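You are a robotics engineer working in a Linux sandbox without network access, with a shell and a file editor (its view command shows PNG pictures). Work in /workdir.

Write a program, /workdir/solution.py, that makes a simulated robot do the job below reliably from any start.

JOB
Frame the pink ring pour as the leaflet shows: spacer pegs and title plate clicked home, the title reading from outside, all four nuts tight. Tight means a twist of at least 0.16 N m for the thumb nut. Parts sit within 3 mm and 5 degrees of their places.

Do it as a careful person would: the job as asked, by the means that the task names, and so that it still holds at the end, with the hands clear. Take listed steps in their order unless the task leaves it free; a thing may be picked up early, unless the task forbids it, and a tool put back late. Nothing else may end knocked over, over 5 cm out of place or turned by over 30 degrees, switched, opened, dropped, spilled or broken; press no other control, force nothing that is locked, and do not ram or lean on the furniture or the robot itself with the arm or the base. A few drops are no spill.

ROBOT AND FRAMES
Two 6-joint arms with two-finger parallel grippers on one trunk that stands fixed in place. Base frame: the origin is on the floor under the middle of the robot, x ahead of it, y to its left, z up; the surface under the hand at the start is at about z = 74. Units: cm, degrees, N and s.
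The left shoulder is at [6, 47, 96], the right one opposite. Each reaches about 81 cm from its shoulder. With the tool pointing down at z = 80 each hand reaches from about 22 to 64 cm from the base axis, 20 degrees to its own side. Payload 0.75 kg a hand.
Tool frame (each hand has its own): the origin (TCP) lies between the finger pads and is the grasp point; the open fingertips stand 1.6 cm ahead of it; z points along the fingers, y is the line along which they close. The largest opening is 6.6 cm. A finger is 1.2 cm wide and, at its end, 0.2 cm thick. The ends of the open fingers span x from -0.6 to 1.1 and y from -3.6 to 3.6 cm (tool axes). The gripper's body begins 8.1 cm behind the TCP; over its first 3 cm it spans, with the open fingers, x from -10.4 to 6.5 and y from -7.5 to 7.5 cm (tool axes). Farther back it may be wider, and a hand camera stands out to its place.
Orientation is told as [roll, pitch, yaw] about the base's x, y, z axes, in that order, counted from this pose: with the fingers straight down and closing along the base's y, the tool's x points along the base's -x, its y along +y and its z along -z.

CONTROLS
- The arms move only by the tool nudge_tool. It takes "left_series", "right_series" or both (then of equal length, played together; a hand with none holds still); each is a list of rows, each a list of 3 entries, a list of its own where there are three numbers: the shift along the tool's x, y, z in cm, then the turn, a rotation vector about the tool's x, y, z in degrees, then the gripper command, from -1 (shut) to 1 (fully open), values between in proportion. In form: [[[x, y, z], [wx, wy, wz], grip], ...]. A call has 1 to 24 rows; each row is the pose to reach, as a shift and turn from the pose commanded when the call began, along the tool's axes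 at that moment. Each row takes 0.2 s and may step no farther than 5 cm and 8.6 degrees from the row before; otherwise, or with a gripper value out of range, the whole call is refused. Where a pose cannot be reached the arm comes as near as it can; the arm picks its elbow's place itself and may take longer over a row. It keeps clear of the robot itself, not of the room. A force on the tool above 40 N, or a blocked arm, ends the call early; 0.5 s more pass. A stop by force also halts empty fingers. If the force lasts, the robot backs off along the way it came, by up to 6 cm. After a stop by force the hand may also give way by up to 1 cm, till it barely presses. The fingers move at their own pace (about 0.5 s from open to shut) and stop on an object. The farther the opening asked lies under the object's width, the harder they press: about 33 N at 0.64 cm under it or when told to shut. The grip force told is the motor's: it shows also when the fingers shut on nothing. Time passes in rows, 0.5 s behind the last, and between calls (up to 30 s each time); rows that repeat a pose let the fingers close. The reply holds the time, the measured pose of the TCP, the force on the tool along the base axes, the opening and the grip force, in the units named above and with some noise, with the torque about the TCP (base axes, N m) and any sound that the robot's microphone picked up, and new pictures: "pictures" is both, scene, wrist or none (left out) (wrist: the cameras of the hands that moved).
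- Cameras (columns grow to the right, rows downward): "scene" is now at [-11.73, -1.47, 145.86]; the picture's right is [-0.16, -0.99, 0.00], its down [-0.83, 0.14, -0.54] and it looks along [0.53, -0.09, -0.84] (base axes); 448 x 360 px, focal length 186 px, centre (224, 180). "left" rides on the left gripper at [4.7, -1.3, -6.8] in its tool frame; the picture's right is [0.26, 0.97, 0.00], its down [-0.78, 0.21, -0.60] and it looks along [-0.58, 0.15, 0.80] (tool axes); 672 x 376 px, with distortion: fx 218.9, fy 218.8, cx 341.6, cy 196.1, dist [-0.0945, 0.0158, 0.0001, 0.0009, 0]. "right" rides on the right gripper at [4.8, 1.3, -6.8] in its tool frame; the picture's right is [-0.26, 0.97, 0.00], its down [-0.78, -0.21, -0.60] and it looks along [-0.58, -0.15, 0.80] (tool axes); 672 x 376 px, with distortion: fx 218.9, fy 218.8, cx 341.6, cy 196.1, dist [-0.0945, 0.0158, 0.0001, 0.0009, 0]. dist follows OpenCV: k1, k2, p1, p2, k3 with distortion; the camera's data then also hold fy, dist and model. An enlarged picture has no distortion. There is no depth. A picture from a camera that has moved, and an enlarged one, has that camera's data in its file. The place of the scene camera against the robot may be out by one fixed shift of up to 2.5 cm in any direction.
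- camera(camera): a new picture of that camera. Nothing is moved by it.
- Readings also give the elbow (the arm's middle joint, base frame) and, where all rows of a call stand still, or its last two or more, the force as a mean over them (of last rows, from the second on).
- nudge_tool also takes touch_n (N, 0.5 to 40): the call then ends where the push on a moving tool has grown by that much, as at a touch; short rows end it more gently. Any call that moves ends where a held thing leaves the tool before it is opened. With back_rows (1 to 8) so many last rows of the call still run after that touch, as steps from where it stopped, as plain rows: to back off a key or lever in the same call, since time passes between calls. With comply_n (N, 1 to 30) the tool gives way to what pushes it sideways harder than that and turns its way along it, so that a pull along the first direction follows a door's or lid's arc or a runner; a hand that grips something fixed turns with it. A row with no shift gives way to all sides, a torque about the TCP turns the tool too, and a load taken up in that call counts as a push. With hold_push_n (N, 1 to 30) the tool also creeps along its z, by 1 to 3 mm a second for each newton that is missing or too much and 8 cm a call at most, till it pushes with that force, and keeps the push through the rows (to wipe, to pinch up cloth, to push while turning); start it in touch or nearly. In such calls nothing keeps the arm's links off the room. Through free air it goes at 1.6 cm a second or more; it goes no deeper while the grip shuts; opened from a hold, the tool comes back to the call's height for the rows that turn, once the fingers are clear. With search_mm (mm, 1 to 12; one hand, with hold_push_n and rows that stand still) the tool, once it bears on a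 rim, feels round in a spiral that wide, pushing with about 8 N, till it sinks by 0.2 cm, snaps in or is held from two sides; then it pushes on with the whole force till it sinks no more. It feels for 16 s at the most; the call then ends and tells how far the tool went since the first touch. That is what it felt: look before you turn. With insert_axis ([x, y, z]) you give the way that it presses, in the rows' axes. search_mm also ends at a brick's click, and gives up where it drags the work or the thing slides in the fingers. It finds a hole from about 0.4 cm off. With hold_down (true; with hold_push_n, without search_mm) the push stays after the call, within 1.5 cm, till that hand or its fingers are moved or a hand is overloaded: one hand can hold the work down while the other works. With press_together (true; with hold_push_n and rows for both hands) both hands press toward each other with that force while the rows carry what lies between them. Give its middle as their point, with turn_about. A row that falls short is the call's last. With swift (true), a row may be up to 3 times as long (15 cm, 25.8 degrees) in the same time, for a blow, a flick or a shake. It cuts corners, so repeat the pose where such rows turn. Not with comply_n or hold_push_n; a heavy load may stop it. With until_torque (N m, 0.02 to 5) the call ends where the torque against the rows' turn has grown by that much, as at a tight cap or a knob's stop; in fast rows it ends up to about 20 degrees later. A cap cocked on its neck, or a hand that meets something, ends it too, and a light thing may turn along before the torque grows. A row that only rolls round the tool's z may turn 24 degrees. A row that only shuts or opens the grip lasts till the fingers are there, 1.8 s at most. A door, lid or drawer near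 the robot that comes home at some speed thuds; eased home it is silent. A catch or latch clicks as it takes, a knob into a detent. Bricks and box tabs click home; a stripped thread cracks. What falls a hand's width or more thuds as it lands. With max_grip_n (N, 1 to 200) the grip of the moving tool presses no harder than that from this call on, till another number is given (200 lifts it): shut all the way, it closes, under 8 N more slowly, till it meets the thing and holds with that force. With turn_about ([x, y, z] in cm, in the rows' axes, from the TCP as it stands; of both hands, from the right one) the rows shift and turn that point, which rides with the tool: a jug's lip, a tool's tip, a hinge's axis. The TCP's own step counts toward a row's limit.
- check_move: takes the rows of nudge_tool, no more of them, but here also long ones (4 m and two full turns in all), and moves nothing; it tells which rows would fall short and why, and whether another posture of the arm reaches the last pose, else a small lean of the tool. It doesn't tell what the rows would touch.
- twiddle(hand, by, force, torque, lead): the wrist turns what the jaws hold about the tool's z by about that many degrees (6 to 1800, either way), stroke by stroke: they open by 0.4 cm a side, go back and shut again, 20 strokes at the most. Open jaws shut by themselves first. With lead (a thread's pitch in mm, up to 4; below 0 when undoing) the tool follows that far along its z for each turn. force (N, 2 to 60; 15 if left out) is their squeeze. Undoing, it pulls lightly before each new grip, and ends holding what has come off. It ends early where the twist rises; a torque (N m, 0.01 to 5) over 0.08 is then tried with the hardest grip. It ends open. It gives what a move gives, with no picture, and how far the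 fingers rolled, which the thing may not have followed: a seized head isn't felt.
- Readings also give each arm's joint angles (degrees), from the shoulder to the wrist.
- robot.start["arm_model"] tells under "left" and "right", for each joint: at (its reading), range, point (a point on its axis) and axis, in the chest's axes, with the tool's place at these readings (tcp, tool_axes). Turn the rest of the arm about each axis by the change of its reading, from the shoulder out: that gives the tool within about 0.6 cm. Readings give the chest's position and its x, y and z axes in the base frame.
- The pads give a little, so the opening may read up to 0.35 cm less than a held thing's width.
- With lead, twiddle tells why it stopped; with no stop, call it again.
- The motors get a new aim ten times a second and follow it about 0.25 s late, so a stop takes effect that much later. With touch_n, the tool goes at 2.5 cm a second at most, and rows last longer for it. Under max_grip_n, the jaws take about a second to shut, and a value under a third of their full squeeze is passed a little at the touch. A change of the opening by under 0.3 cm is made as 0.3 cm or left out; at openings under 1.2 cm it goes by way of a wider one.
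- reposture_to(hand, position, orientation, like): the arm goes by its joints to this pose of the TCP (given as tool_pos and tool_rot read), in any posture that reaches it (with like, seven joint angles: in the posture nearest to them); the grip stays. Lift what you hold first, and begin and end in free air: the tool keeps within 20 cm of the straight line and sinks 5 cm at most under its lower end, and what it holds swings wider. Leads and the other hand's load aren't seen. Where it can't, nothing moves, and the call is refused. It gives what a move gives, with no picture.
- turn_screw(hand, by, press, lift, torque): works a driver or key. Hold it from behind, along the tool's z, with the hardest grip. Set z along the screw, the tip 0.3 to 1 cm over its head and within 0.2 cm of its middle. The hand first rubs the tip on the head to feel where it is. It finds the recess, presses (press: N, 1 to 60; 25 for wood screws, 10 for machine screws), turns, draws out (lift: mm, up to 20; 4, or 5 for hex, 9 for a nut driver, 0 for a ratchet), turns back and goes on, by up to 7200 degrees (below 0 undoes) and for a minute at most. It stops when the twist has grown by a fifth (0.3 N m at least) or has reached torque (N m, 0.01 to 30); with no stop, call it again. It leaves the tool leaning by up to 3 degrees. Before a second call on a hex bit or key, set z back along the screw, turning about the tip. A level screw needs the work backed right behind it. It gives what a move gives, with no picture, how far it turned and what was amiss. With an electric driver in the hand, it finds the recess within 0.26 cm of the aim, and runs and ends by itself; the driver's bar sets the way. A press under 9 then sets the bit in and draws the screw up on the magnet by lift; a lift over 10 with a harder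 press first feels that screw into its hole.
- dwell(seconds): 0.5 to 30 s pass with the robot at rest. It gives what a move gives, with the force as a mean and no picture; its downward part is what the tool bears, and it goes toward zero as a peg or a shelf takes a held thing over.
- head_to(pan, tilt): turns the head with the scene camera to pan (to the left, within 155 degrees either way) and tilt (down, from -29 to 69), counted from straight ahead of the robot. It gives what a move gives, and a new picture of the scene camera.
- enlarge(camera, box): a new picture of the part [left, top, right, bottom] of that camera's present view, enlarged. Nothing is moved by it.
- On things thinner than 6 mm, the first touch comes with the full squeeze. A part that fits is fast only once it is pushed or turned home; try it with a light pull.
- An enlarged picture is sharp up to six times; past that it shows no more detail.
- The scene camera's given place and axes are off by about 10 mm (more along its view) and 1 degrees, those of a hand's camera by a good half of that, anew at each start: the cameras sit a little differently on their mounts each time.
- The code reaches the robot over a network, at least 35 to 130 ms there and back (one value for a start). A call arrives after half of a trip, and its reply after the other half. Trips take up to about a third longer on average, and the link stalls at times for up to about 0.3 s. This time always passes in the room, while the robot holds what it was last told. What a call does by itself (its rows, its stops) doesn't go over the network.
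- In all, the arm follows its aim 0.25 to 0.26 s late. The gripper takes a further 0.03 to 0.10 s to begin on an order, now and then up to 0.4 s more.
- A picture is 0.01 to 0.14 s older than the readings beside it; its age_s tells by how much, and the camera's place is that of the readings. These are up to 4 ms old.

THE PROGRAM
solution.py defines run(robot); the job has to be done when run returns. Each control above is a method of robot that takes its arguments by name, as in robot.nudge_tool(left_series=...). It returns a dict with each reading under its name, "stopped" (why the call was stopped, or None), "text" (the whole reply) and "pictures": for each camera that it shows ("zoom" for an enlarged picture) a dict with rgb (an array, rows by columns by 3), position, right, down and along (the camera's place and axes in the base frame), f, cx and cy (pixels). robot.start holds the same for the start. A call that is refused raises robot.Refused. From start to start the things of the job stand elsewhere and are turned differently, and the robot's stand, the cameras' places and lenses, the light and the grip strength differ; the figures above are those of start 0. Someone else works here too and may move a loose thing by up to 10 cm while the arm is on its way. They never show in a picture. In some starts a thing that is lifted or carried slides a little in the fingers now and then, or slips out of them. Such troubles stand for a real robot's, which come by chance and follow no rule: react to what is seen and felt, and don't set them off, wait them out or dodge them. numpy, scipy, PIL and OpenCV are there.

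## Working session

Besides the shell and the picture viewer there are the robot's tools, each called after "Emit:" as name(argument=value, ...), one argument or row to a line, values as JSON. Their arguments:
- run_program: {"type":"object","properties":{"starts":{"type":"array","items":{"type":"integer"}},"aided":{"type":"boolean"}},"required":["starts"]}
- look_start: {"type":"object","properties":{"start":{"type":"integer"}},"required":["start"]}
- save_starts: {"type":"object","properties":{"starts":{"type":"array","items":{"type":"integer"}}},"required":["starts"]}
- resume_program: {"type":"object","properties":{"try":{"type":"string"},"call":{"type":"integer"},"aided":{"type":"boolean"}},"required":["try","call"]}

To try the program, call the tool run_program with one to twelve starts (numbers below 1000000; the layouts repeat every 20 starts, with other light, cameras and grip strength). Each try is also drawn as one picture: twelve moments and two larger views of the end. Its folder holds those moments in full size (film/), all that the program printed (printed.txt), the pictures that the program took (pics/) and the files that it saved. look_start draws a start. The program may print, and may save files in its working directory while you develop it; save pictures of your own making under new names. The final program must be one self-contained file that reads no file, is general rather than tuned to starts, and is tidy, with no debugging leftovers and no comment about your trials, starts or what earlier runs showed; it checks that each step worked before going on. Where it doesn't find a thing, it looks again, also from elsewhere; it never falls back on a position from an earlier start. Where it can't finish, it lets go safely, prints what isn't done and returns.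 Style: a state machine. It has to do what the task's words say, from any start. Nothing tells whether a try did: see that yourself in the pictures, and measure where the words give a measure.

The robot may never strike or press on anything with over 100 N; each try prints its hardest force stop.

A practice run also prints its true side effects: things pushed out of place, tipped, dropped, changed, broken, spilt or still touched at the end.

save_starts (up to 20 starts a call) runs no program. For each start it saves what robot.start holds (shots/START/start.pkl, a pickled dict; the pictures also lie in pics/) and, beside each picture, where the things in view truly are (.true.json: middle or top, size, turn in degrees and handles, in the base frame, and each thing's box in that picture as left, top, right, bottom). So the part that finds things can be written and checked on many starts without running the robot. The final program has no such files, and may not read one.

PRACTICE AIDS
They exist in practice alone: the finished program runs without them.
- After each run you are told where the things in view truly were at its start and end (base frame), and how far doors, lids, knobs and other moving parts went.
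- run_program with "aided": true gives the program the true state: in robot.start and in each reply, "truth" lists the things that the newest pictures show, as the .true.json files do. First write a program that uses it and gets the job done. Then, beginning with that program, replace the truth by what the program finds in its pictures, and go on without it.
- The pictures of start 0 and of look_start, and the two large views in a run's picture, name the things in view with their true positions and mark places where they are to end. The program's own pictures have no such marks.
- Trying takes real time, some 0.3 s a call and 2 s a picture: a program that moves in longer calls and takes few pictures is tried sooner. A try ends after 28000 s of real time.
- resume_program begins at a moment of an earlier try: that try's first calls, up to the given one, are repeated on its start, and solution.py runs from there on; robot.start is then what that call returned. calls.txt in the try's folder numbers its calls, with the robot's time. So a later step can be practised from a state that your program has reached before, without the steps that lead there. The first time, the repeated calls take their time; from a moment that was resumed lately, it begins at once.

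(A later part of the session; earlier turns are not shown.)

```bash
cd /workdir; cat src/h_hands.py src/i_turning.py
```

```text
# ---------------------------------------------------------------------------- taking and setting down

CARRY_HEIGHT = 85.5


class Way:
    """How an arm takes a thing and where it brings it: a tool pose, and the pose of the thing at the end."""

    def __init__(self, cost, arm, thing, width, pick, target):
        self.cost, self.arm, self.thing, self.width, self.pick, self.target = cost, arm, thing, width, pick, target


def cheapest(ways):
    return min(filter(None, ways), key=lambda way: way.cost, default=None)


class Hands:
    """The skills that all parts need: choosing a grip, taking a part, and bringing it over its place.

    One hand works at a time. `arm` is that one, `thing` what it holds, and `held` that thing's pose in the tool.
    `failures` are tool poses at which something went wrong, so that the next try is made in another way.
    """

    def __init__(self, arms, bench):
        self.arms, self.bench, self.arm = arms, bench, arms[0]
        self.thing, self.held, self.failures = None, None, []

    # choosing

    def doubt(self, T):
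        """A cost for the failures at or near a tool pose."""
        tip = T @ shift(*TIP)
        return sum(1 + 3 * (angle_between(T, F) < 35) for F in self.failures if distance(tip, F @ shift(*TIP)) < 2.5)

    @contextmanager
    def trying(self, T):
        """Count a setback in what follows as a failure at this tool pose."""
        self.failures.append(T)
        yield
        self.failures.pop()

    def costs(self, arm, tools, width, thing):
        """The cost of each of some tool poses: awkward joints, and fingers close to other things."""
        costs, spare = np.array([arm.strain(T) for T in tools]), thing.kind.spare
        usable = np.flatnonzero(costs < np.inf)
        if len(usable):
            hand = np.r_[hand_points(width + spare), hand_points(width)[:12]]
            points = np.array([apply(tools[i], hand) for i in usable])
            gap = least_gap(points, self.bench.obstacles(thing), spare - 0.3)
            floor = least_gap(points, self.bench.ground(), 0.3)
            crowding = 12 * (spare - 0.3 - gap) ** 2 + 8 * (0.3 - floor)
            costs[usable] += np.where((gap < -0.15) | (floor < -0.05), np.inf, crowding)
            costs[usable] += [self.doubt(tools[i]) for i in usable]
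        return costs

    def way(self, arm, thing, place, holds):
        """The best way for this arm to bring a thing to a place (None: only to take it), if there is one."""
        kind, best = thing.kind, None
        for own_cost, width, hold in sorted(holds, key=lambda hold: hold[0]):
            limit = best.cost if best else np.inf
            if own_cost > limit:
                break
            picks = [thing.pose @ spin @ hold for spin in kind.turns]
            costs = self.costs(arm, picks, width, thing) + [angle_between(arm.goal, T) / 200 for T in picks]
            cost, pick, target = own_cost + costs.min(), picks[costs.argmin()], None
            if place is not None and cost < limit:
                costs = self.costs(arm, [shift(z=0.2) @ place @ spin @ hold for spin in kind.turns], width, thing)
                cost, target = cost + costs.min(), place @ kind.turns[costs.argmin()] @ hold @ inverse(pick) @ thing.pose
            if cost < limit:
                best = Way(cost, arm, thing, width, pick, target)
        return best

    def best_way(self, thing, place, holds):
        return cheapest(self.way(arm, thing, place, holds) for arm in self.arms)

    def best_spot(self, thing, place=None):
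        """Where to put a thing down so that it is out of the way, and easily brought to a place from there."""
        kind, best = thing.kind, (np.inf, None)
        first = self.best_way(thing, None, kind.holds)
        if first is None:
            return best
        arms = [first.arm] + ([] if place is None else [min(self.arms, key=lambda arm: arm.stretch(place @ holding(UP)))])

        def bother(T):
            return sum(np.hypot(*(T[:3, 3] - arm.shoulder)[:2]) ** 4 for arm in arms) / 50 ** 4 + distance(T, thing.pose) / 40

        for tried, spot in enumerate(sorted(self.bench.free_spots(thing), key=bother)[:40]):
            if tried >= 24 // len(kind.turns) + 2 and best[0] < 8:
                break
            there = self.best_way(thing, spot, kind.holds)
            onward = there and self.best_way(Thing(kind, spot), place, kind.mounting)
            if onward and max(there.cost, onward.cost) < best[0]:
                best = max(there.cost, onward.cost), spot
        return best

    # looking

    def use(self, arm):
        """Get the other arm out of the way."""
        self.arm = arm
        for other in self.arms:
            if other is not arm:
                other.park()

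    def go(self, goal, height=CARRY_HEIGHT):
        self.arm.travel(goal, height if distance(self.arm.goal, goal) > 4 else 0, rest=3)

    def look_from(self, point, away, arms=None):
        """Bring a hand's camera to see a point, with the tool `away` from it."""
        options = []
        for arm in arms or self.arms:
            outward = heading(point - arm.shoulder)
            for tilt in (0, 12, 24, 36):
                for spin in range(-90, 91, 30):
                    R = lean(outward, tilt) @ rot_z(outward + spin) @ TOOL_DOWN
                    T = pose(R, point - away * R[:, 2])
                    options.append((arm.strain(T) + tilt / 12 + self.doubt(T) + 2 * (arm is not self.arm), arm, T))
        cost, arm, T = min(options, key=lambda option: option[0])
        if cost == np.inf:
            raise Setback("no hand can look there")
        self.use(arm)
        self.go(T)
        return arm.look()

    def view(self, wide, thing):
        if not thing.kind.small:
            return [wide]
        return [wide, self.arm.look_closer(wide, thing.pose[:3, 3], thing.kind.size + 1.5)]

    # taking

    def fetch(self, thing, place, holds):
        """Take a thing so that it can be brought to a place. Gives its pose there, or None if no hand can do that."""
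        way = self.best_way(thing, place, holds)
        for looks in range(3):
            if way is None:
                break
            self.use(way.arm)
            self.arm.set_opening(min(way.width + thing.kind.spare + 1, WIDEST))
            with self.trying(way.pick):
                self.go(way.pick @ shift(z=-6))
                fit = examine(thing, self.view(self.arm.look(), thing), self.bench.screens(thing))
                if fit.quality < 0.6:
                    raise Setback(f"the {thing.kind.name} is not where it was seen")
            thing.pose = fit.pose
            before, way = way, self.best_way(thing, place, holds)
            if way and way.arm is before.arm and (looks == 2 or angle_between(before.pick, way.pick) < 20):
                self.arm.set_opening(way.width + thing.kind.spare)
                if angle_between(before.pick, way.pick) > 8:
                    self.go(way.pick @ shift(z=-4))
                self.grasp(way.pick, way.width, thing.kind.name)
                self.lift(thing, inverse(self.arm.tool()) @ thing.pose, shift(z=2) @ way.pick)
                return way.target
        return None

    def reach_round(self, goal, name):
        self.arm.move(goal @ shift(z=-1.7), 1.2, rest=2)
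        if self.arm.line_up(goal, axis=-goal[:3, 2], tolerance=0.12, spin_tolerance=2) > 0.45:
            raise Setback(f"the fingers do not get down round the {name}")

    def shut_on(self, width, name):
        self.arm.open_to(0)
        if abs(self.arm.width - width + 0.12) > 0.3:
            raise Setback(f"the fingers missed the {name}")

    def grasp(self, goal, width, name):
        with self.trying(goal):
            self.reach_round(goal, name)
            self.shut_on(width, name)

    def lift(self, thing, held, goal):
        self.thing, self.held = thing, held
        self.bench.loose.remove(thing)
        self.arm.move(goal, 0.9)

    def check_hold(self, view):
        """See how the thing sits in the fingers. Tells whether it could be seen there."""
        thing, kind = self.thing, self.thing.kind
        fit = Fit(view[-1:] if kind.small else view, kind.shape, thing.pose, kind.held, (12, 8, 5, 3, 3))
        if fit.quality < 0.65:
            fit = max(fit, examine(thing, view, (), 3 * np.array(kind.held)), key=lambda fit: fit.quality)
        if fit.quality >= 0.5:
            thing.pose, self.held = fit.pose, inverse(view[0].tool) @ fit.pose
        return fit.quality >= 0.5

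    # bringing

    def carry(self, target, height):
        """Carry the thing to a height over its target. Gives the hand's view of it."""
        clear = CARRY_HEIGHT + (2.5 if self.thing.kind is PAINTINGS else 0)
        self.go(shift(z=height) @ target @ inverse(self.held), clear)
        self.thing.pose = self.arm.tool() @ self.held
        return self.view(self.arm.look(), self.thing)

    def hover(self, place, height):
        """Carry the thing to above a place on the frame, and measure both afresh. Gives the true target and the view."""
        bench = self.bench
        for _ in range(2):
            expected = bench.back
            view = self.carry(expected @ place, height)
            overhead = bench.locate(self.arm, view[0], [self.thing.solid()])
            if near(expected, bench.back, 1.5, 5):
                break
        if not self.check_hold(view if self.thing.kind.small else view + overhead):
            raise Setback(f"the {self.thing.kind.name} is not to be seen in the fingers")
        return bench.seen_back @ place, view

    def height_over(self, target):
        """How far the fingertips are above where they will be when the thing is at its target."""
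        return apply(self.arm.tool(), TIP)[2] - apply(target @ inverse(self.held), TIP)[2]

    def bring(self, target, height, step=0.5):
        """Move the held thing to a height over its target."""
        self.arm.move(shift(z=height) @ target @ inverse(self.held), step, rest=2)

    def line_up(self, target, height, point=(0, 0, 0), spin_tolerance=1.5):
        """Ease the held thing down to a height over its target, with one point of it right over its place."""
        self.bring(target, max(self.height_over(target) - 0.35, height + 0.3))
        self.arm.line_up(shift(z=height) @ target @ inverse(self.held), apply(self.held, point),
                         spin_tolerance=spin_tolerance)

    def feel_down(self, target, until, rubbing):
        """Lower the held thing to a height over its target, and rub it about where it catches. Gives its height."""
        arm, height, stuck = self.arm, self.height_over(target), 0
        while height > until and stuck < 3:
            if rubbing or stuck:
                arm.rub(0.35 + 0.15 * stuck, 0.35)
            else:
                arm.move(shift(z=-0.5) @ arm.goal, 0.2, rest=1)
            before, height = height, self.height_over(target)
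            stuck = stuck + 1 if height > before - 0.17 else 0
        return height

    def let_go(self):
        arm, spare = self.arm, self.thing.kind.spare
        self.thing = None
        if arm.brace.any():
            arm.push(np.zeros(3), rest=0)
        arm.open_to(arm.width + spare + 0.1)
        arm.withdraw()

    def set_down(self, target):
        thing = self.thing
        self.check_hold(self.carry(target, 1.4))
        self.line_up(target, 0.25, spin_tolerance=5)
        self.bring(target, -0.3, 0.25)
        self.let_go()
        thing.pose = target
        self.bench.loose.append(thing)

    def put_down(self):
        """Set the held thing on the nearest free spot that its present hold allows."""
        thing, arm = self.thing, self.arm
        for spot in sorted(self.bench.free_spots(thing), key=lambda T: distance(T, arm.goal) + 9 * arm.stretch(T @ holding(UP))):
            targets = [spot @ spin for spin in thing.kind.turns]
            costs = self.costs(arm, [shift(z=0.2) @ T @ inverse(self.held) for T in targets], arm.width, thing)
            if costs.min() < 5:
                return self.set_down(targets[costs.argmin()])
        raise Setback(f"there is no room for the {thing.kind.name}")


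# ---------------------------------------------------------------------------- turning the frame

class Turner:
    """The frame's far side is out of reach, so the frame is turned on the board by one of its mounted rails."""

    def __init__(self, hands):
        self.hands, self.bench = hands, hands.bench
        self.dead_ends = []  # places of seats to which no part could be brought

    def seat_cost(self, seat, back, fetching):
        """How awkward it is to fill a seat while the frame lies at `back`. `fetching` has each arm's cost for that."""
        best = np.inf
        for arm, fetch in zip(self.hands.arms, fetching):
            if arm.stretch(back @ seat.pose @ holding(UP)) < 6:
                tools = [(cost, back @ seat.pose @ spin @ hold) for cost, _, hold in seat.kind.mounting
                         for spin in seat.kind.turns]
                best = min(best, fetch + min(cost + arm.strain(T) + arm.stretch(T) for cost, T in tools))
        return best

    def fetching(self, kind):
        """What it costs each arm to get a part of some kind, at worst by way of the other arm."""
        ways = [cheapest(self.hands.way(arm, thing, None, kind.mounting) for thing in self.bench.things(kind))
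                for arm in self.hands.arms]
        return [min(way.cost / 2 if way else np.inf, 4 + kind.size / 8) for way in ways]

    def plan(self, seats):
        """The frame pose from which to fill the next of some seats, and that seat. A second one in reach counts too."""
        bench, options = self.bench, []
        fetching = {kind: self.fetching(kind) for kind in {seat.kind for seat in seats}}
        stations = [bench.station(yaw_of(bench.home) + yaw) for yaw in range(0, 360, 15)]
        stations += [bench.drawn_out(T, *way) for T in stations for way in ((130, 8), (-130, 8), (-100, 14))]
        for back in [bench.back] + (stations + [bench.home] if self.handles() else []):
            costs = np.array([self.seat_cost(seat, back, fetching[seat.kind]) for seat in seats])
            costs += [4 * sum(near(back @ seat.pose, T, 2.5, 15) for T in self.dead_ends) for seat in seats]
            swing = wrap(yaw_of(back) - yaw_of(bench.back))
            effort = 0 if back is bench.back else 2.5 + abs(swing) / 90 + 0.1 * (swing > 0) + distance(back, stations[0]) / 10
            options.append((costs.min() + effort + np.minimum(np.sort(costs)[1:2], 4).sum() / 2, back, seats[costs.argmin()]))
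        return min(options, key=lambda option: option[0])[1:]

    def handles(self):
        return [seat for seat in LOWER_SEATS + UPPER_SEATS if not self.bench.open_seats([seat])]

    def route(self, goal):
        """Poses of the frame, close together, from where it is to a goal."""
        start, poses = self.bench.back, []
        big_turn = angle_between(start, goal) > 10
        corners = [start] + ([self.bench.station(yaw_of(T)) for T in (start, goal)] if big_turn else []) + [goal]
        for a, b in zip(corners, corners[1:]):
            n = int(max(distance(a, b) / 0.7, angle_between(a, b) / 4)) + 1
            poses += [between(a, b, (i + 1) / n) for i in range(n)]
        return poses

    def in_the_way(self):
        """The things that the turning frame would hit, but for those that were looked for there in vain."""
        return [thing for thing in self.bench.loose if self.bench.sweep_gap(thing.kind, thing.pose) < 0.1
                and sum(distance(thing.pose, T @ shift(*TIP)) < 2.5 for T in self.hands.failures) < 2]

    def _best_grip(self, route):
        """The arm, the rail and the hold (in the frame's axes) that get farthest along a route, and how far that is."""
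        bench, best = self.bench, (-np.inf, None)
        for seat in self.handles():
            if seat.kind is DRILLED_RAILS and not bench.open_seats([PLATE_SEAT]):
                holds = [hold for hold in seat.kind.holds if abs(apply(hold[2], TIP)[0]) > 4]
            else:
                holds = seat.kind.holds
            grips = [(cost, seat.pose @ spin @ hold) for cost, _, hold in holds for spin in seat.kind.turns]
            for arm in self.hands.arms:
                costs = self.hands.costs(arm, [bench.back @ grip for _, grip in grips], 2.4, Thing(seat.kind, None))
                for (own_cost, grip), cost in zip(grips, costs):
                    n = 0
                    while cost < np.inf and n < len(route) and arm.slack(route[n] @ grip) > 9:
                        n += 1
                    score = 0.6 * n + 4 * (n == len(route)) - cost - own_cost / 2
                    if n > 1 and score > best[0]:
                        best = score, arm, seat, grip, n
        if best[1] is None:
            raise Setback("no hand can turn the frame")
        return best[1:]

    def _lead(self, poses):
        """Lead the gripped frame through a few poses. Tells whether it followed.

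        The rail twists between the fingers, so the hold is taken afresh from where the head last saw the frame.
        """
        arm, bench = self.hands.arm, self.bench
        path = [T @ inverse(bench.back) @ arm.goal for T in poses]
        if min(map(arm.slack, path)) < 3:
            return False
        carried = inverse(arm.tool()) @ bench.back
        arm.follow(path, rest=1)
        bench.back = levelled(arm.tool() @ carried, bench.home[2, 3])
        bench.watch(arm)
        return near(bench.back, poses[-1], 1.8, 12)

    def drag(self, goal):
        """Take the frame toward a goal, as far as one grip allows."""
        hands, bench, route = self.hands, self.bench, self.route(goal)
        arm, seat, grip, count = self._best_grip(route)
        hands.use(arm)
        arm.set_opening(2.4 + seat.kind.spare)
        hands.go(bench.back @ grip @ shift(z=-4))
        expected = bench.back
        bench.locate(arm, arm.look())
        if not near(expected, bench.back, 1.5, 5):
            return
        hands.grasp(bench.seen_back @ grip, 2.4, "rail")
        arm.move(shift(z=0.25) @ arm.goal)
        cuts = [0, *range(2, count, 4), count]
        if all(self._lead(route[a:b]) for a, b in zip(cuts, cuts[1:])):
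            for _ in range(2):
                if not near(bench.back, route[count - 1], 0.6, 2.5):
                    self._lead([between(bench.back, route[count - 1], share) for share in (0.5, 1)])
        along = seat.pose[:3, 0]
        slip = (apply(inverse(bench.back) @ arm.tool(), TIP) - apply(grip, TIP)) @ along
        arm.move(bench.back @ shift(*slip * along + seat.outward(0.45)) @ grip, 0.5, rest=1)
        arm.open_to(2.4 + seat.kind.spare)
        arm.withdraw(4)
        bench.watch(arm)
```

```bash
cd /workdir; cat src/j_fitting.py
```

```text
# ---------------------------------------------------------------------------- fitting the parts

TIGHT, SNUG, PITCH = 0.26, 0.1, 0.1  # N m, N m, cm for each turn


def edgewise(y, z, pitch, flip, width=WIDEST):
    """The tool pose that points at the picture's left edge and has its lower fingertip at (0, y, z)."""
    c, s = np.cos(np.radians(pitch)), np.sin(np.radians(pitch))
    along, across = np.array([0, -c, -s]), flip * np.array([0, -s, c])
    R = np.stack([np.cross(across, along), across, along], 1)
    return pose(R, np.array([0, y, z]) - R @ (TIP - [0, flip * width / 2, 0]))


def propped(angle):
    """The picture with its left edge raised, and the rim of its right edge against the pegs' cones."""
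    return shift(0, -5.45, 0) @ twist([0, 0, 0, angle, 0, 0]) @ shift(0, 5.55, 0)


class Fitter:
    """Puts each kind of part on its seat and makes it fast. `fast` tells whether the last one clicked or got tight."""

    def __init__(self, hands):
        self.hands, self.bench = hands, hands.bench
        self.fast, self.flip = False, 1

    def insert(self, place):
        """Bring the held part into its place on the frame. Tells whether it went in; if so, it has been let go."""
        self.fast = False
        skills = {PEGS: self._insert_peg, PLATES: self._insert_plate, NUTS: self._start_nut, PAINTINGS: self._insert_painting}
        return skills.get(self.hands.thing.kind, self._insert_rail)(place)

    def measure(self, seat, wide):
        """Where the part on a seat is, in that seat's axes, as seen by a hand. None if it is not there."""
        hands, bench, kind = self.hands, self.bench, seat.kind
        thing = Thing(kind, bench.back @ seat.pose)
        bench.track_frame(wide, [thing.solid()])
        place = thing.pose = bench.seen_back @ seat.pose
        view = hands.view(wide, thing)
        if kind.small or kind is PAINTINGS:
            fit = examine(thing, view, bench.screens())
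        else:
            view += bench.overhead(hands.arm, [thing.solid()])
            fits = [Fit(view, kind.shape, shift(z=z) @ place, (0.1, 0.1, 0.3, 1, 2, 0.5), others=bench.screens())
                    for z in (0, 1.3)]
            fit = max(fits, key=lambda fit: fit.quality)
        if fit.quality < 0.5:
            return None
        return min((inverse(place) @ fit.pose @ spin for spin in kind.turns), key=lambda T: abs(yaw_of(T)))

    # pegs and plate

    def _click(self, point):
        """Push harder and harder, until the part snaps in."""
        arm = self.hands.arm
        arm.heard.clear()
        for force in (5, 10, 14, 18, 22, 26):
            arm.push(-force * UP, point)
            self.fast = "snap" in " ".join(arm.heard)
            if self.fast:
                break

    def _push_in(self, target, pins):
        """Feel the pins, whose tips are at a point of the held part, into their holes and click them home."""
        hands = self.hands
        hands.line_up(target, 1.05, pins)
        hands.bring(target, 0.4, 0.25)
        hands.arm.wiggle(0.15)
        self._click(apply(hands.held, pins))
        if self.fast or hands.height_over(target) < 0.4:
            hands.let_go()
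            return True
        hands.arm.push(np.zeros(3), rest=0)
        return False

    def _insert_peg(self, place):
        return self._push_in(self.hands.hover(place, 1.9)[0], (0, 0, -1.5))

    def _insert_plate(self, place):
        """The rail has play on its studs, so its holes are measured on their own."""
        hands, seat = self.hands, LOWER_SEATS[0].pose
        _, view = hands.hover(place, 2.4)
        rail = Fit(view, LOWER_RAIL[:1] + PLATE_HOLES, self.bench.seen_back @ seat, (0.05, 0.05, 0.01, 0.05, 0.05, 0.2),
                   (8, 5, 3, 3), [hands.thing.solid()])
        return self._push_in(rail.pose @ inverse(seat) @ place, (0, 0, -1.1))

    def _best_tool(self, tools, width, kind):
        """Choose an arm and one of some tool poses, each given with a cost of its own. Gives its index."""
        hands = self.hands
        costs = np.array([hands.costs(arm, [T for _, T in tools], width, Thing(kind, None)) + [cost for cost, _ in tools]
                          + 2 * (arm is not hands.arm) for arm in hands.arms])
        if costs.min() == np.inf:
            raise Setback(f"no hand reaches the {kind.name} on the frame")
        arm, index = np.unravel_index(costs.argmin(), costs.shape)
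        hands.use(hands.arms[arm])
        return index

    def press_plate(self, seen):
        """Press the plate home with the shut fingertips."""
        tools = [(abs(tilt) / 8, seen @ holding((0, 0, abs(tilt) / 100), spin, tilt))
                 for spin in range(0, 360, 30) for tilt in (-24, -12, 0, 12, 24)]
        goal, arm = tools[self._best_tool(tools, 0, PLATES)][1], self.hands.arm
        arm.set_opening(0)
        self.hands.go(shift(z=2) @ goal)
        arm.line_up(shift(z=0.25) @ goal)
        arm.move(shift(z=-0.3) @ goal, 0.25, rest=2)
        self._click(TIP)
        arm.push(np.zeros(3), rest=0)
        arm.set_opening(3)
        arm.withdraw(7)

    # rails

    def _insert_rail(self, place):
        """Thread the rail onto its studs, and slide it down bearing outward, so that the laps pass each other."""
        hands = self.hands
        lap = hands.thing.kind.shape[1].low[2]
        top = STUD_TOP - lap
        target, _ = hands.hover(place, top + 1.3)
        hands.line_up(target, top + 0.25, (0, 0, lap), 0.25)
        hands.bring(target, top - 0.7, 0.2)
        if hands.height_over(target) > top - 0.3:
            return False
        target = shift(*self.bench.back[:3, :3] @ place[:3, 3] / 100) @ target
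        height, wiggles = hands.height_over(target), 0
        while height > 0.15 and wiggles < 4:
            before = height
            hands.bring(target, max(height - 0.6, -0.4), 0.2)
            if hands.height_over(target) > max(before - 0.25, 0.15):
                hands.arm.wiggle(0.25 + 0.08 * wiggles)
            height = hands.height_over(target)
            wiggles += height > before - 0.25
        if height < 0.45:
            hands.let_go()
        return height < 0.45

    # nuts

    def _start_nut(self, place):
        """Set the nut on its stud, and give it a first half turn."""
        hands, arm = self.hands, self.hands.arm
        target, _ = hands.hover(place, 2.3)
        hands.line_up(target, 1.35, (0, 0, -1.2))
        hands.bring(target, 0.45, 0.2)
        if hands.height_over(target) > 0.7:
            arm.wiggle(0.25)
        if hands.height_over(target) > 0.9:
            return False
        hold, room = inverse(target) @ arm.goal, 155 - arm.side * arm.joints[5]
        arm.follow([target @ flat(0, 0, -PITCH * angle / 360, -angle) @ hold for angle in np.arange(0, min(room, 200), 8)], 1)
        hands.let_go()
        return True

    def tighten(self, seat, height):
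        """Run a nut down stroke by stroke, fast while it is high, and turn it slowly once it is snug."""
        place = self.bench.seen_back @ seat.pose
        tools = [(0, place @ flat(0, 0, max(height - 0.1, 0.15), yaw) @ NUT_GRIP) for yaw in range(0, 360, 45)]
        goal, arm = tools[self._best_tool(tools, 2.0, NUTS)][1], self.hands.arm
        goal = goal @ flat(0, 0, 0, -arm.side * arm.joints_for(goal)[5])
        arm.set_opening(2.0 + NUTS.spare)
        self.hands.go(shift(z=2.2) @ goal)
        self.hands.grasp(goal, 2.0, NUTS.name)
        snug, torque = False, TIGHT
        for stroke in range(16):
            sink = np.clip((inverse(place) @ arm.tool() @ inverse(NUT_GRIP))[2, 3] - max(height - 0.2, 0.1), 0, 0.15)
            if snug:
                self.fast = arm.roll(70, 0, 3, until_torque=torque)
                snug, torque = False, max(torque - 0.03, 0.2)
            else:
                room = 152 - arm.side * arm.joints[5]
                snug = arm.roll(room, sink, 23 if height > 0.35 else 8, until_torque=SNUG)
                height -= PITCH * room / 360
            arm.open_to(2.0 + NUTS.spare)
            if self.fast:
                break
            arm.roll(-max(arm.side * arm.joints[5] - 60, 1) if snug else -152 - arm.side * arm.joints[5])
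            arm.open_to(0)
            if abs(arm.width - 1.85) > 0.3:
                raise Setback("the fingers lost the thumb nut")
        arm.open_to(2.0 + NUTS.spare)
        arm.withdraw()

    # the picture

    def take_painting(self, thing):
        """The picture is wider than the hand opens, so the left hand takes it by its edge, from the side."""
        hands, arm = self.hands, self.hands.arms[0]
        arm.set_opening(WIDEST)
        fit = examine(thing, [hands.look_from(apply(thing.pose, (0, 2, 1.8)), 12, [arm])], ())
        if fit.quality < 0.6:
            hands.failures.append(arm.goal)
            raise Setback("the picture is not where it was seen")
        T = thing.pose = levelled(fit.pose, fit.pose[2, 3])
        flip = self.flip = max((1, -1), key=lambda side: arm.slack(T @ edgewise(5.2, -0.9, 20, side)))
        arm.travel(T @ edgewise(9.8, 1.6, 21, flip), CARRY_HEIGHT + 2.5, rest=2)
        arm.line_up(T @ edgewise(9.2, -0.85, 20, flip), TIP - [0, flip * WIDEST / 2, 0], tolerance=0.2, spin_tolerance=3)
        arm.move(T @ edgewise(5.2, -0.9, 20, flip), 0.8, rest=2)
        for width in (5.2, 3.8, 2.6, 0):
            arm.open_to(width)
        if abs(arm.width - 1.75) > 0.4:
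            raise Setback("the fingers missed the picture")
        hands.lift(thing, inverse(edgewise(4.85, 0.9, 0, flip, 0)), shift(z=4.8) @ arm.goal)

    def _insert_painting(self, place):
        target, _ = self.hands.hover(place @ propped(19), 4.4)
        self.hands.line_up(target, 1.3, (0, -5.55, 0), 0.8)
        self.lay_painting(target @ inverse(propped(19)))
        return True

    def lay_painting(self, place):
        """Set the picture's right edge down, lower its left edge, and draw the lower finger out from under it."""
        hands, arm = self.hands, self.hands.arm
        hands.bring(place @ propped(19), 0, 0.3)
        lower, higher = (apply(place @ propped(angle), (0, 5.5, 0.9)) for angle in (12, 19))
        arm.move(shift(*lower - higher) @ arm.goal, 0.3, rest=2)
        hands.thing = None
        for width in (2.4, 3.2, 4.2, 5.4, WIDEST):
            arm.open_to(width)
        arm.move(place @ edgewise(6.2, -0.3, 23, self.flip), 0.3, rest=2)
        for y, z, pitch, step in ((7.2, -0.4, 26, 0.4), (8.6, -0.3, 33, 0.4), (9.6, 6.2, 33, 1.5)):
            arm.move(place @ edgewise(y, z, pitch, self.flip), step)

    def nudge_painting(self, seen):
        """Push the edge that stands out most to its place, so that the picture drops over the cones."""
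        place, pushes = self.bench.seen_back @ PAINTING_SEAT.pose, []
        for side in (flat(0, 0, 0, yaw) for yaw in range(0, 360, 90)):
            for point in ((7.6, -4.5, 0), (7.6, 0, 0), (7.6, 4.5, 0)):
                excess, _, rise = apply(inverse(place @ side) @ seen @ side, point) - point
                pushes += [(abs(tilt) / 12 + abs(point[1]) / 20 - 12 * excess, excess, place @ side,
                            holding((7.75, point[1], max(rise, 0) + 0.9), spin, tilt))
                           for spin in (-90, 90) for tilt in (-24, -12, 0, 12, 24)]
        _, excess, side, touch = pushes[self._best_tool([(cost, side @ touch) for cost, _, side, touch in pushes], 0, PLATES)]
        arm, start = self.hands.arm, side @ shift(excess + 0.7) @ touch
        arm.set_opening(0)
        self.hands.go(shift(z=3) @ start)
        arm.line_up(start, tolerance=0.15, spin_tolerance=4)
        arm.move(side @ shift(-0.15) @ touch, 0.15, rest=3)
        arm.move(side @ shift(0.6) @ touch, 0.4)
        arm.withdraw()
```

```bash
cd /workdir; cat src/k_job.py src/dev.py mk.sh x1.py
```

```text
# ---------------------------------------------------------------------------- the state machine

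class Job:
    """Each state is a method that does one step, checks it, and returns the next state."""

    MOST_STEPS, MOST_SETBACKS = 400, 40

    def __init__(self, robot):
        self.robot, self.overview = robot, Overview(robot)
        self.arms = Arm(robot, "left"), Arm(robot, "right")
        self.bench = self.hands = self.turner = self.fitter = None
        self.seat = None  # the seat that is being filled
        self.place = None  # where on the frame the held part is to go
        self.placed = False  # whether a part lies on the seat, not yet found to be fast
        self.seen = None  # how that part was last seen, in the seat's axes
        self.origin = None  # where the picture was taken from
        self.station = None  # where the frame is being brought
        self.steps = self.setbacks = self.tries = self.searches = 0

    def run(self, state):
        while state and self.steps < self.MOST_STEPS and self.setbacks < self.MOST_SETBACKS:
            state = self.step(state)
        self.finish()

    def step(self, state):
        self.steps += 1
        try:
            return state()
        except (Setback, self.robot.Refused) as setback:
            print(f"{state.__name__}: {setback}")
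            self.setbacks += 1
            return self.recover if self.bench else self.prepare

    # getting ready

    def prepare(self):
        """Find the frame back, and learn from it where the hands truly are."""
        for arm in self.arms:
            arm.resync()
            arm.park()
        pan, tilt = HEAD_AIMS[self.setbacks % len(HEAD_AIMS)]
        self.robot.head_to(pan=pan, tilt=tilt)
        first = self.overview.find_back()
        calibration = Calibration(self.arms, first)
        for arm in self.arms:
            used = calibration.learn(arm)
            arm.park()
            if used < 5:
                raise Setback(f"the {arm.name} hand hardly sees the frame back")
        last = self.overview.find_back()
        if np.linalg.norm(np.subtract(*self.overview.wide.pixels([first[:3, 3], last[:3, 3]]))) > 0.6:
            raise Setback("the frame back has moved")
        self.bench = Bench(self.overview, calibration.back, last)
        self.hands = Hands(self.arms, self.bench)
        self.turner, self.fitter = Turner(self.hands), Fitter(self.hands)
        return self.survey

    def survey(self):
        for arm in self.arms:
            arm.park()
        self.bench.survey()
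        return self.choose

    def search(self):
        """A part is missing: look again with the head, and then over the whole board with the hands."""
        bench, self.searches = self.bench, self.searches + 1
        if self.searches > 4:
            return None
        self.survey()
        for y in (36, 24, 12, 0, -12, -24, -36):
            if not self.missing():
                break
            point = apply(bench.board, (-12 + 4 * (self.searches % 3), y, 0))
            for thing in bench.spot_things([self.hands.look_from(point, 14)]):
                if thing.kind in self.missing() or all(distance(thing.pose, known.pose) > 3 for known in bench.loose):
                    bench.loose.append(thing)
        return self.choose

    # deciding

    def due(self):
        """The open seats of the leaflet's present step."""
        return next(filter(None, map(self.bench.open_seats, STEPS)), [])

    def missing(self):
        return {seat.kind for seat in self.due() if not self.bench.things(seat.kind)}

    def choose(self):
        self.tries = 0
        if self.missing():
            return self.search
        if PAINTING_SEAT in self.due():
            self.seat = PAINTING_SEAT
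            return self.take_painting
        if self.due():
            self.station, self.seat = self.turner.plan(self.due())
            return self.take if self.station is self.bench.back else self.make_room
        self.station = self.bench.home
        return None if near(self.bench.back, self.station, 1.5, 6) else self.turn_frame

    # moving the frame and the parts about

    def make_room(self):
        """Put aside what the turning frame would hit."""
        self.survey()
        for thing in self.turner.in_the_way():
            _, spot = self.hands.best_spot(thing)
            if spot is not None:
                return self.shift_to(thing, spot, self.make_room)
        return self.turn_frame

    def turn_frame(self):
        self.tries += 1
        if self.tries > 6:
            self.turner.dead_ends.append(self.station @ self.seat.pose)
            raise Setback("the frame does not get to where it is wanted")
        self.turner.drag(self.station)
        return self.choose if near(self.bench.back, self.station, 1.2, 6) else self.turn_frame

    def relay(self):
        """No hand can bring a part to the seat from where it lies, so one is first put where a hand can."""
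        place = self.bench.back @ self.seat.pose
        options = [(*self.hands.best_spot(thing, place), thing) for thing in self.bench.things(self.seat.kind)]
        _, spot, thing = min(options, key=lambda option: option[0])
        if spot is None:
            self.turner.dead_ends.append(place)
            raise Setback(f"no {thing.kind.name} can be brought to its seat")
        return self.shift_to(thing, spot, self.take)

    def shift_to(self, thing, spot, then):
        target = self.hands.fetch(thing, spot, thing.kind.holds)
        if target is None:
            self.hands.failures.append(thing.pose @ holding((0, 0, 0)))
            raise Setback(f"the {thing.kind.name} cannot be put aside")
        self.hands.set_down(target)
        return then

    # filling a seat

    def take(self):
        hands, kind = self.hands, self.seat.kind
        place = self.bench.back @ self.seat.pose
        way = cheapest(hands.best_way(thing, place, kind.mounting) for thing in self.bench.things(kind))
        if way is None:
            return self.relay
        target = hands.fetch(way.thing, place, kind.mounting)
        if target is None:
            return self.choose
        self.place, self.tries = inverse(self.bench.back) @ target, 0
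        return self.insert

    def take_painting(self):
        thing = self.bench.things(PAINTINGS)[0]
        self.fitter.take_painting(thing)
        self.place, self.origin = self.seat.pose, thing.pose
        return self.insert

    def insert(self):
        self.placed, self.tries = True, self.tries + 1
        if self.fitter.insert(self.place):
            self.tries = 0
            return self.verify
        if self.tries < 3:
            return self.insert
        self.hands.failures.append(self.hands.arm.goal)
        raise Setback(f"the {self.seat.kind.name} does not go in")

    def verify(self):
        """Look at the seat, and tell from what is seen and what was felt whether it is done."""
        hands, bench, seat, kind = self.hands, self.bench, self.seat, self.seat.kind
        middle = (bench.back @ seat.pose)[:3, 3]
        in_view = self.tries == 0 and kind is not PAINTINGS and distance(hands.arm.goal, pose(None, middle)) < 9
        wide = hands.arm.look() if in_view else hands.look_from(middle, 7 if kind.small else 13)
        self.seen, self.tries = self.fitter.measure(seat, wide), self.tries + 1
        if self.seen is None and self.tries < 3:
            hands.failures.append(hands.arm.goal)
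            return self.verify
        if self.seen is None:
            self.placed = False
            raise Setback(f"the {kind.name} is not on its seat")
        off, height, tilt = distance(self.seen, np.eye(4)), self.seen[2, 3], tilt_of(self.seen)
        if kind.small:
            done = self.fitter.fast and off < 0.4 and height < 0.35
        else:
            done = off < 0.3 and height < 0.4 and (kind is not PAINTINGS or angle_between(self.seen, np.eye(4)) < 2.5)
        if done:
            bench.fill(seat)
            self.placed, self.searches = False, 0
            return self.choose
        if self.tries < 8 and (kind is PAINTINGS or kind in (NUTS, PLATES) and off < 0.4 and tilt < 15):
            return self.fasten
        self.placed = False
        bench.loose.append(Thing(kind, bench.seen_back @ seat.pose @ self.seen))
        return None if kind is PAINTINGS else self.take

    def fasten(self):
        seen = self.bench.seen_back @ self.seat.pose @ self.seen
        if self.seat.kind is NUTS:
            self.fitter.tighten(self.seat, self.seen[2, 3])
        elif self.seat.kind is PLATES:
            self.fitter.press_plate(seen)
        else:
            self.fitter.nudge_painting(seen)
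        return self.verify

    # setbacks and the end

    def recover(self):
        """Get the hand clear and empty, and find out how things stand."""
        self.empty_hand()
        return self.verify if self.placed else self.survey

    def empty_hand(self):
        hands, arm = self.hands, self.hands.arm
        if hands.thing is None or arm.width < 0.8:
            hands.thing = None
            if arm.tool()[2, 3] < CARRY_HEIGHT - 2:
                arm.open_to(WIDEST if tilt_of(arm.goal) < 125 else arm.width + 0.8)
                arm.withdraw()
            arm.resync()
            return
        self.placed = False
        arm.move(shift(z=4) @ arm.goal, 0.8, rest=2)
        arm.resync()
        if hands.thing.kind is PAINTINGS:
            hands.carry(self.origin @ propped(19), 1.5)
            self.fitter.lay_painting(shift(z=-0.4) @ self.origin)
        else:
            hands.put_down()

    def finish(self):
        for _ in range(3):
            try:
                if self.bench:
                    self.empty_hand()
                for arm in self.arms:
                    arm.park()
                break
            except (Setback, self.robot.Refused) as setback:
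                print(f"finish: {setback}")
        undone = [seat.kind.name for seat in (self.bench.open_seats(SEATS) if self.bench else SEATS)]
        print("Not done: " + ", ".join(undone) + "." if undone else "The picture is framed.")


def run(robot):
    job = Job(robot)
    job.run(job.prepare)
# ======== development harness (not part of the final program)
import pickle, os, sys, time, traceback, json, glob
np.set_printoptions(precision=2, suppress=True, linewidth=200)
class Recorder:
    def __init__(s, robot):
        s._r = robot; s.start = robot.start; s.Refused = robot.Refused; s.log = []; s.n = 0; s.t = 0; s.truth = {}
        s._rec('start', {}, robot.start)
    def _rec(s, name, k, r):
        e = {a: v for a, v in r.items() if a != 'pictures'}
        e['pictures'] = {c: {a: v for a, v in p.items() if a != 'rgb'} for c, p in (r.get('pictures') or {}).items()}
        s.t = r.get('time_s', s.t); s.log.append((s.n, name, k, e))
    def __getattr__(s, name):
        if name.startswith('_'): raise AttributeError(name)
        f = getattr(s._r, name)
        def g(**k):
            s.n += 1
            try: r = f(**k)
            except s.Refused as e:
                s.log.append((s.n, name, k, {'refused': str(e)})); raise
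            s._rec(name, k, r)
            x = [l for l in r.get('text', '').split('\n') if l and not l.startswith(('left_', 'right_', 'chest', 'head pan', 'time_s', 'left joints', 'right joints', 'taken', 'truth', 'stops so far'))]
            if x and name not in ('camera', 'enlarge'): print('    #%d %.0fs %s: %s' % (s.n, s.t, name, ' | '.join(x)[:400]))
            return r
        return g
    def __reduce__(s): return (dict, ())
    def save(s): pickle.dump(s.log, open('log.pkl', 'wb'))
class Replay:
    class Refused(Exception): pass
    def __init__(s, folder):
        s.folder = folder; s.log = pickle.load(open(folder + '/log.pkl', 'rb')); s.i = 0; s.n = s.log[0][0]; s.t = 0
        have = sorted({int(os.path.basename(f).split('_')[0]) for f in glob.glob(folder + '/pics/*.png')} - {0}); want = [e[0] for e in s.log[1:] if e[3].get('pictures')]
        s.num = dict(zip(want[::-1], have[::-1])); s.start = s.get(0)
    def get(s, i):
        n, name, k, e = s.log[i]
        if 'refused' in e: raise s.Refused(e['refused'])
        e = dict(e); s.t = e.get('time_s', s.t)
        fs = {c: '%s/pics/%03d_%s.png' % (s.folder, s.num.get(n, 0), c) for c in e['pictures']}
        e['pictures'] = {c: dict(p, rgb=np.ascontiguousarray(cv2.imread(fs[c])[..., ::-1])) for c, p in e['pictures'].items() if os.path.exists(fs[c])}
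        return e
    def seek(s, n): s.i = [e[0] for e in s.log].index(n); s.n = n
    def __getattr__(s, name):
        if name.startswith('_'): raise AttributeError(name)
        def g(**k):
            s.i += 1; s.n += 1
            if s.i >= len(s.log) or s.log[s.i][1] != name: raise SystemExit('replay diverges at call %d: %s' % (s.n, name))
            return s.get(s.i)
        return g
    def __reduce__(s): return (dict, ())
    def save(s): pass
def overlay(fit, k=0, sc=1):
    o = fit.outlines[k]; a = sum(len(x.points) for x in fit.outlines[:k]); m = fit.matched[a:a + len(o.points)]
    im = cv2.resize(o.picture.rgb[..., ::-1].copy(), None, fx=sc, fy=sc, interpolation=cv2.INTER_CUBIC)
    for (u, v), g in zip(o.picture.pixels(apply(fit.pose, o.points)), m):
        cv2.circle(im, (int((u + .5) * sc * 16 - 8), int((v + .5) * sc * 16 - 8)), 14, (0, 255, 0) if g else (255, 0, 255), -1, cv2.LINE_AA, 4)
    return im
def drawn(picture, items, sc=1):
    im = cv2.resize(picture.rgb[..., ::-1].copy(), None, fx=sc, fy=sc, interpolation=cv2.INTER_CUBIC)
    for shape, T in items:
        for u, v in Outline(picture, shape, T).pixels:
            cv2.circle(im, (int((u + .5) * sc * 16 - 8), int((v + .5) * sc * 16 - 8)), 14, (0, 255, 0), -1, cv2.LINE_AA, 4)
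    return im
def sheet(ims, cols, path='/workdir/v/a.png', sc=1):
    H = max(i.shape[0] for i in ims); W = max(i.shape[1] for i in ims); rows = -(-len(ims) // cols)
    out = np.zeros((rows * H, cols * W, 3), np.uint8)
    for k, i in enumerate(ims): out[k // cols * H:k // cols * H + i.shape[0], k % cols * W:k % cols * W + i.shape[1]] = i
    cv2.imwrite(path, out if sc == 1 else cv2.resize(out, None, fx=sc, fy=sc, interpolation=cv2.INTER_AREA))
def P(T): return np.r_[T[:3, 3], yaw_of(T), tilt_of(T)]
def attach(job, r):
    job.robot = job.overview.robot = r
    for a in job.arms: a.robot = r
def checkpoint(job, tag=''):
    r = job.robot
    if isinstance(r, Recorder): pickle.dump((r.n, r.t, job), open('ck_%04d_%s.pkl' % (r.n, tag), 'wb')); r.save()
    print('== #%d %.0fs %s' % (r.n, r.t, tag))
def restore(r, folder, n):
    n, t, job = pickle.load(open(sorted(glob.glob('/workdir/runs/%s/ck_%04d_*.pkl' % (folder, n)))[-1], 'rb'))
    attach(job, r)
    if isinstance(r, Recorder): r.n = n; r.log[0] = (n,) + r.log[0][1:]
    return job
def truths(name, start):
    return [t for t in json.load(open('/workdir/shots/%d/pics/000_scene.true.json' % (start % 20)))['things'] if t['name'] == name]
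def this_start(): return int(os.getcwd().split('start')[-1].split('_')[0])
def harness(robot, main):
    r = Recorder(robot); keep = sys.stdout; sys.stdout = open('out.txt', 'w', buffering=1)
    try: main(r)
    except Exception: traceback.print_exc(file=sys.stdout); print('CRASH', traceback.format_exc()[-300:], file=keep)
    finally: r.save(); sys.stdout = keep
def revive(p): p.smooth = cv2.GaussianBlur(p.rgb.astype(np.float32), (0, 0), 0.7); return p
def shape_fit(views, fn, par, rounds=5, reaches=(10, 6, 4, 3), free=(.5, .5, .5, 5, 5, 5)):
    keys = list(par); par = dict(par)
    for k in range(rounds):
        H = np.eye(len(keys)); g = np.zeros(len(keys)); fits = []
        for v in views:
            fit = Fit([v[0]], fn(**par), v[1], free, reaches); v[1] = T = fit.pose; fits.append(fit)
            if not fit.outlines: continue
            o = fit.outlines[0]; eye = apply(inverse(T), v[0].camera[:3, 3]); r = o.misses(T); pts = o.points; J = []
            for key in keys:
                Q = np.concatenate([p.edges(eye) for p in fn(**dict(par, **{key: par[key] + 1e-4}))])[:, :3]
                if len(Q) == len(o.kept): o.points = Q[o.kept]; J.append((o.misses(T) - r) / 1e-4); o.points = pts
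                else: J.append(0 * r)
            J = np.stack(J, 1); J[abs(J) > 500] = 0; K = np.stack([(o.misses(T @ twist(e * 1e-3)) - r) / 1e-3 for e in np.eye(6)], 1)
            w = (o.weights / (1 + (r / (3 if k < rounds - 2 else 1.2)) ** 2) ** 2)[:, None]; M = np.linalg.inv(K.T @ (K * w) + np.diag(1 / np.array(free) ** 2)); C = J.T @ (K * w)
            H += J.T @ (J * w) - C @ M @ C.T; g += J.T @ (w[:, 0] * r) - C @ M @ (K.T @ (w[:, 0] * r))
        for key, x in zip(keys, np.clip(-np.linalg.solve(H, g), -.1, .1)): par[key] += x
    print({k: round(float(v), 3) for k, v in par.items()}, np.array([f.quality for f in fits]))
    return par, fits
def keep(name, im):
    cv2.imwrite(name + '.jpg', im)
def say(a, tag=''):
    T = a.tool(); print('  %-10s #%d tip %s miss %s rot %s F %s w %.2f' % (tag, a.robot.n, apply(T, TIP), apply(T, TIP) - apply(a.goal, TIP), turn_of(T @ inverse(a.goal)), a.force, a.width))

KINDS={k.name:k for k in (PEGS,NUTS,PLATES,DRILLED_RAILS,LOWER_RAILS,UPPER_RAILS,PAINTINGS)}
def kind_named(n): return KINDS[n]
Kind.__reduce__=lambda k:(kind_named,(k.name,))
Picture.__getstate__=lambda p:{k:v for k,v in p.__dict__.items() if k!='smooth'}
def _set(p,d): p.__dict__.update(d); revive(p)
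Picture.__setstate__=_set
def seat_numbered(i): return SEATS[i]
Seat.__reduce__=lambda s:(seat_numbered,(SEATS.index(s),))
NOW={'r':None,'draw':True}
def _n(): return NOW['r'].n if NOW['r'] is not None else -1
def _keepfit(fit,tag):
    if NOW['draw'] and fit.outlines and isinstance(NOW['r'],Recorder):
        ims=[overlay(fit,k) for k in range(len(fit.outlines))]
        for k,im in enumerate(ims): cv2.imwrite('f_%04d_%s%d.jpg'%(_n(),tag,k),im)
def _wrap(owner,name,after):
    f=getattr(owner,name) if not isinstance(owner,dict) else owner[name]
    def g(*a,**k):
        t=time.process_time(); res=f(*a,**k); after(res,time.process_time()-t,*a,**k); return res
    g.__name__=name
    if isinstance(owner,dict): owner[name]=g
    else: setattr(owner,name,g)
def _ex(fit,t,thing,view,*a,**k):
    print('  examine %s #%d q %.2f %s (was %s) %.1fs'%(thing.kind.name,_n(),fit.quality,P(fit.pose),P(thing.pose),t)); _keepfit(fit,'ex')
def _tf(fit,t,b,*a,**k):
    print('  frame #%d q %.2f %s %.1fs'%(_n(),fit.quality,P(fit.pose),t))
    if fit.quality<0.8: _keepfit(fit,'fr')
def _ch(res,t,h,view):
    print('  held #%d %s w %.2f'%(_n(),twist_of(h.held),h.arm.width))
    if NOW['draw'] and isinstance(NOW['r'],Recorder):
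        for k,v in enumerate(view[-1:] if h.thing.kind.small else view): cv2.imwrite('f_%04d_held%d.jpg'%(_n(),k),drawn(v,[h.thing.solid()]))
def _me(res,t,f,seat,wide): print('  measured #%d %s %s fast %s'%(_n(),seat.kind.name,None if res is None else P(res),f.fast))
def _sv(res,t,b):
    print('  survey %.1fs'%t,'; '.join('%s %s'%(x.kind.name,P(x.pose)[[0,1,3]].round(1)) for x in b.loose))
def _pl(res,t,tu,seats): print('  plan %.1fs back %s seat %d stay %s'%(t,P(res[0]),SEATS.index(res[1]),res[0] is tu.bench.back))
def _gr(res,t,h,goal,width,name): say(h.arm,'grasp '+h.arm.name)
def _lu(res,t,h,target,height,*a,**k): say(h.arm,'lineup %.2f'%h.height_over(target))
def _br(res,t,h,target,height,*a,**k): print('    bring #%d h %.2f -> %.2f F %s'%(_n(),height,h.height_over(target),h.arm.force))
def _ro(res,t,a,angle,*b,**k): print('    roll #%d %.0f j6 %.0f z %.2f w %.2f %s'%(_n(),angle,a.joints[5],a.tool()[2,3],a.width,a.stopped or ''))
def _bs(res,t,h,thing,place=None): print('  best_spot %.1fs %s %.2f %s'%(t,thing.kind.name,res[0],None if res[1] is None else P(res[1])))
def _bg(res,t,tu,route): print('  grip %.1fs %s %s n %d/%d'%(t,res[0].name,apply(res[1],TIP),res[2],len(route)))
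def _cl(res,t,c,arm): print('  learned %s %d offsets %s back %s'%(arm.name,res,arm.offsets,P(c.back)))
_wrap(globals(),'examine',_ex); _wrap(Bench,'track_frame',_tf); _wrap(Hands,'check_hold',_ch); _wrap(Fitter,'measure',_me); _wrap(Bench,'survey',_sv)
_wrap(Turner,'plan',_pl); _wrap(Hands,'grasp',_gr); _wrap(Hands,'line_up',_lu); _wrap(Hands,'bring',_br); _wrap(Arm,'roll',_ro); _wrap(Hands,'best_spot',_bs)
_wrap(Turner,'_best_grip',_bg); _wrap(Calibration,'learn',_cl)
class Stop(Exception): pass
_step=Job.step
def _dev_step(job,state):
    NOW['r']=job.robot; job.state_name=state.__name__
    checkpoint(job,state.__name__)
    if NOW.get('stop') and NOW['stop'](job,state.__name__): raise Stop()
    return _step(job,state)
Job.step=_dev_step
def go(r,stop=None):
    """Run the job from the start, or from the checkpoint whose readings match robot.start."""
    NOW['stop']=stop; NOW['r']=r; t=r.start.get('time_s',0); job=None; state='prepare'
    if t>0:
        for f in sorted(glob.glob('/workdir/runs/%s_start%d/ck_*.pkl'%(NOW.get('from','*'),this_start())))[::-1]:
            try: n,tt,j=pickle.load(open(f,'rb'))
            except Exception: continue
            if abs(tt-t)<0.051 and abs(j.arms[0].width-r.start['left_width'])<0.03:
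                job=j; attach(job,r); r.n=n; r.log[0]=(n,)+r.log[0][1:]; state=job.state_name; print('resumed from',f); break
        assert job, 'no checkpoint at %s'%t
    else: job=Job(r)
    try: job.run(getattr(job,state))
    except Stop: print('stopped')
    print('END steps %d setbacks %d t %.0f filled %d'%(job.steps,job.setbacks,r.t,len(job.bench.filled) if job.bench else 0))
    print('END steps %d setbacks %d t %.0f filled %d'%(job.steps,job.setbacks,r.t,len(job.bench.filled) if job.bench else 0),file=sys.__stdout__)
    return job
#!/bin/bash
# mk.sh [experiment.py] : build solution.py (dev) and lib.py
cd /workdir
cat src/[a-z]_*.py src/dev.py > lib.py
if [ -n "$1" ]; then (echo "import sys; sys.path.insert(0,'/workdir')"; echo "from lib import *"; cat $1; echo "def run(robot): harness(robot, main)") > solution.py; fi
python3 -c "import lib"
def main(r): go(r)
```

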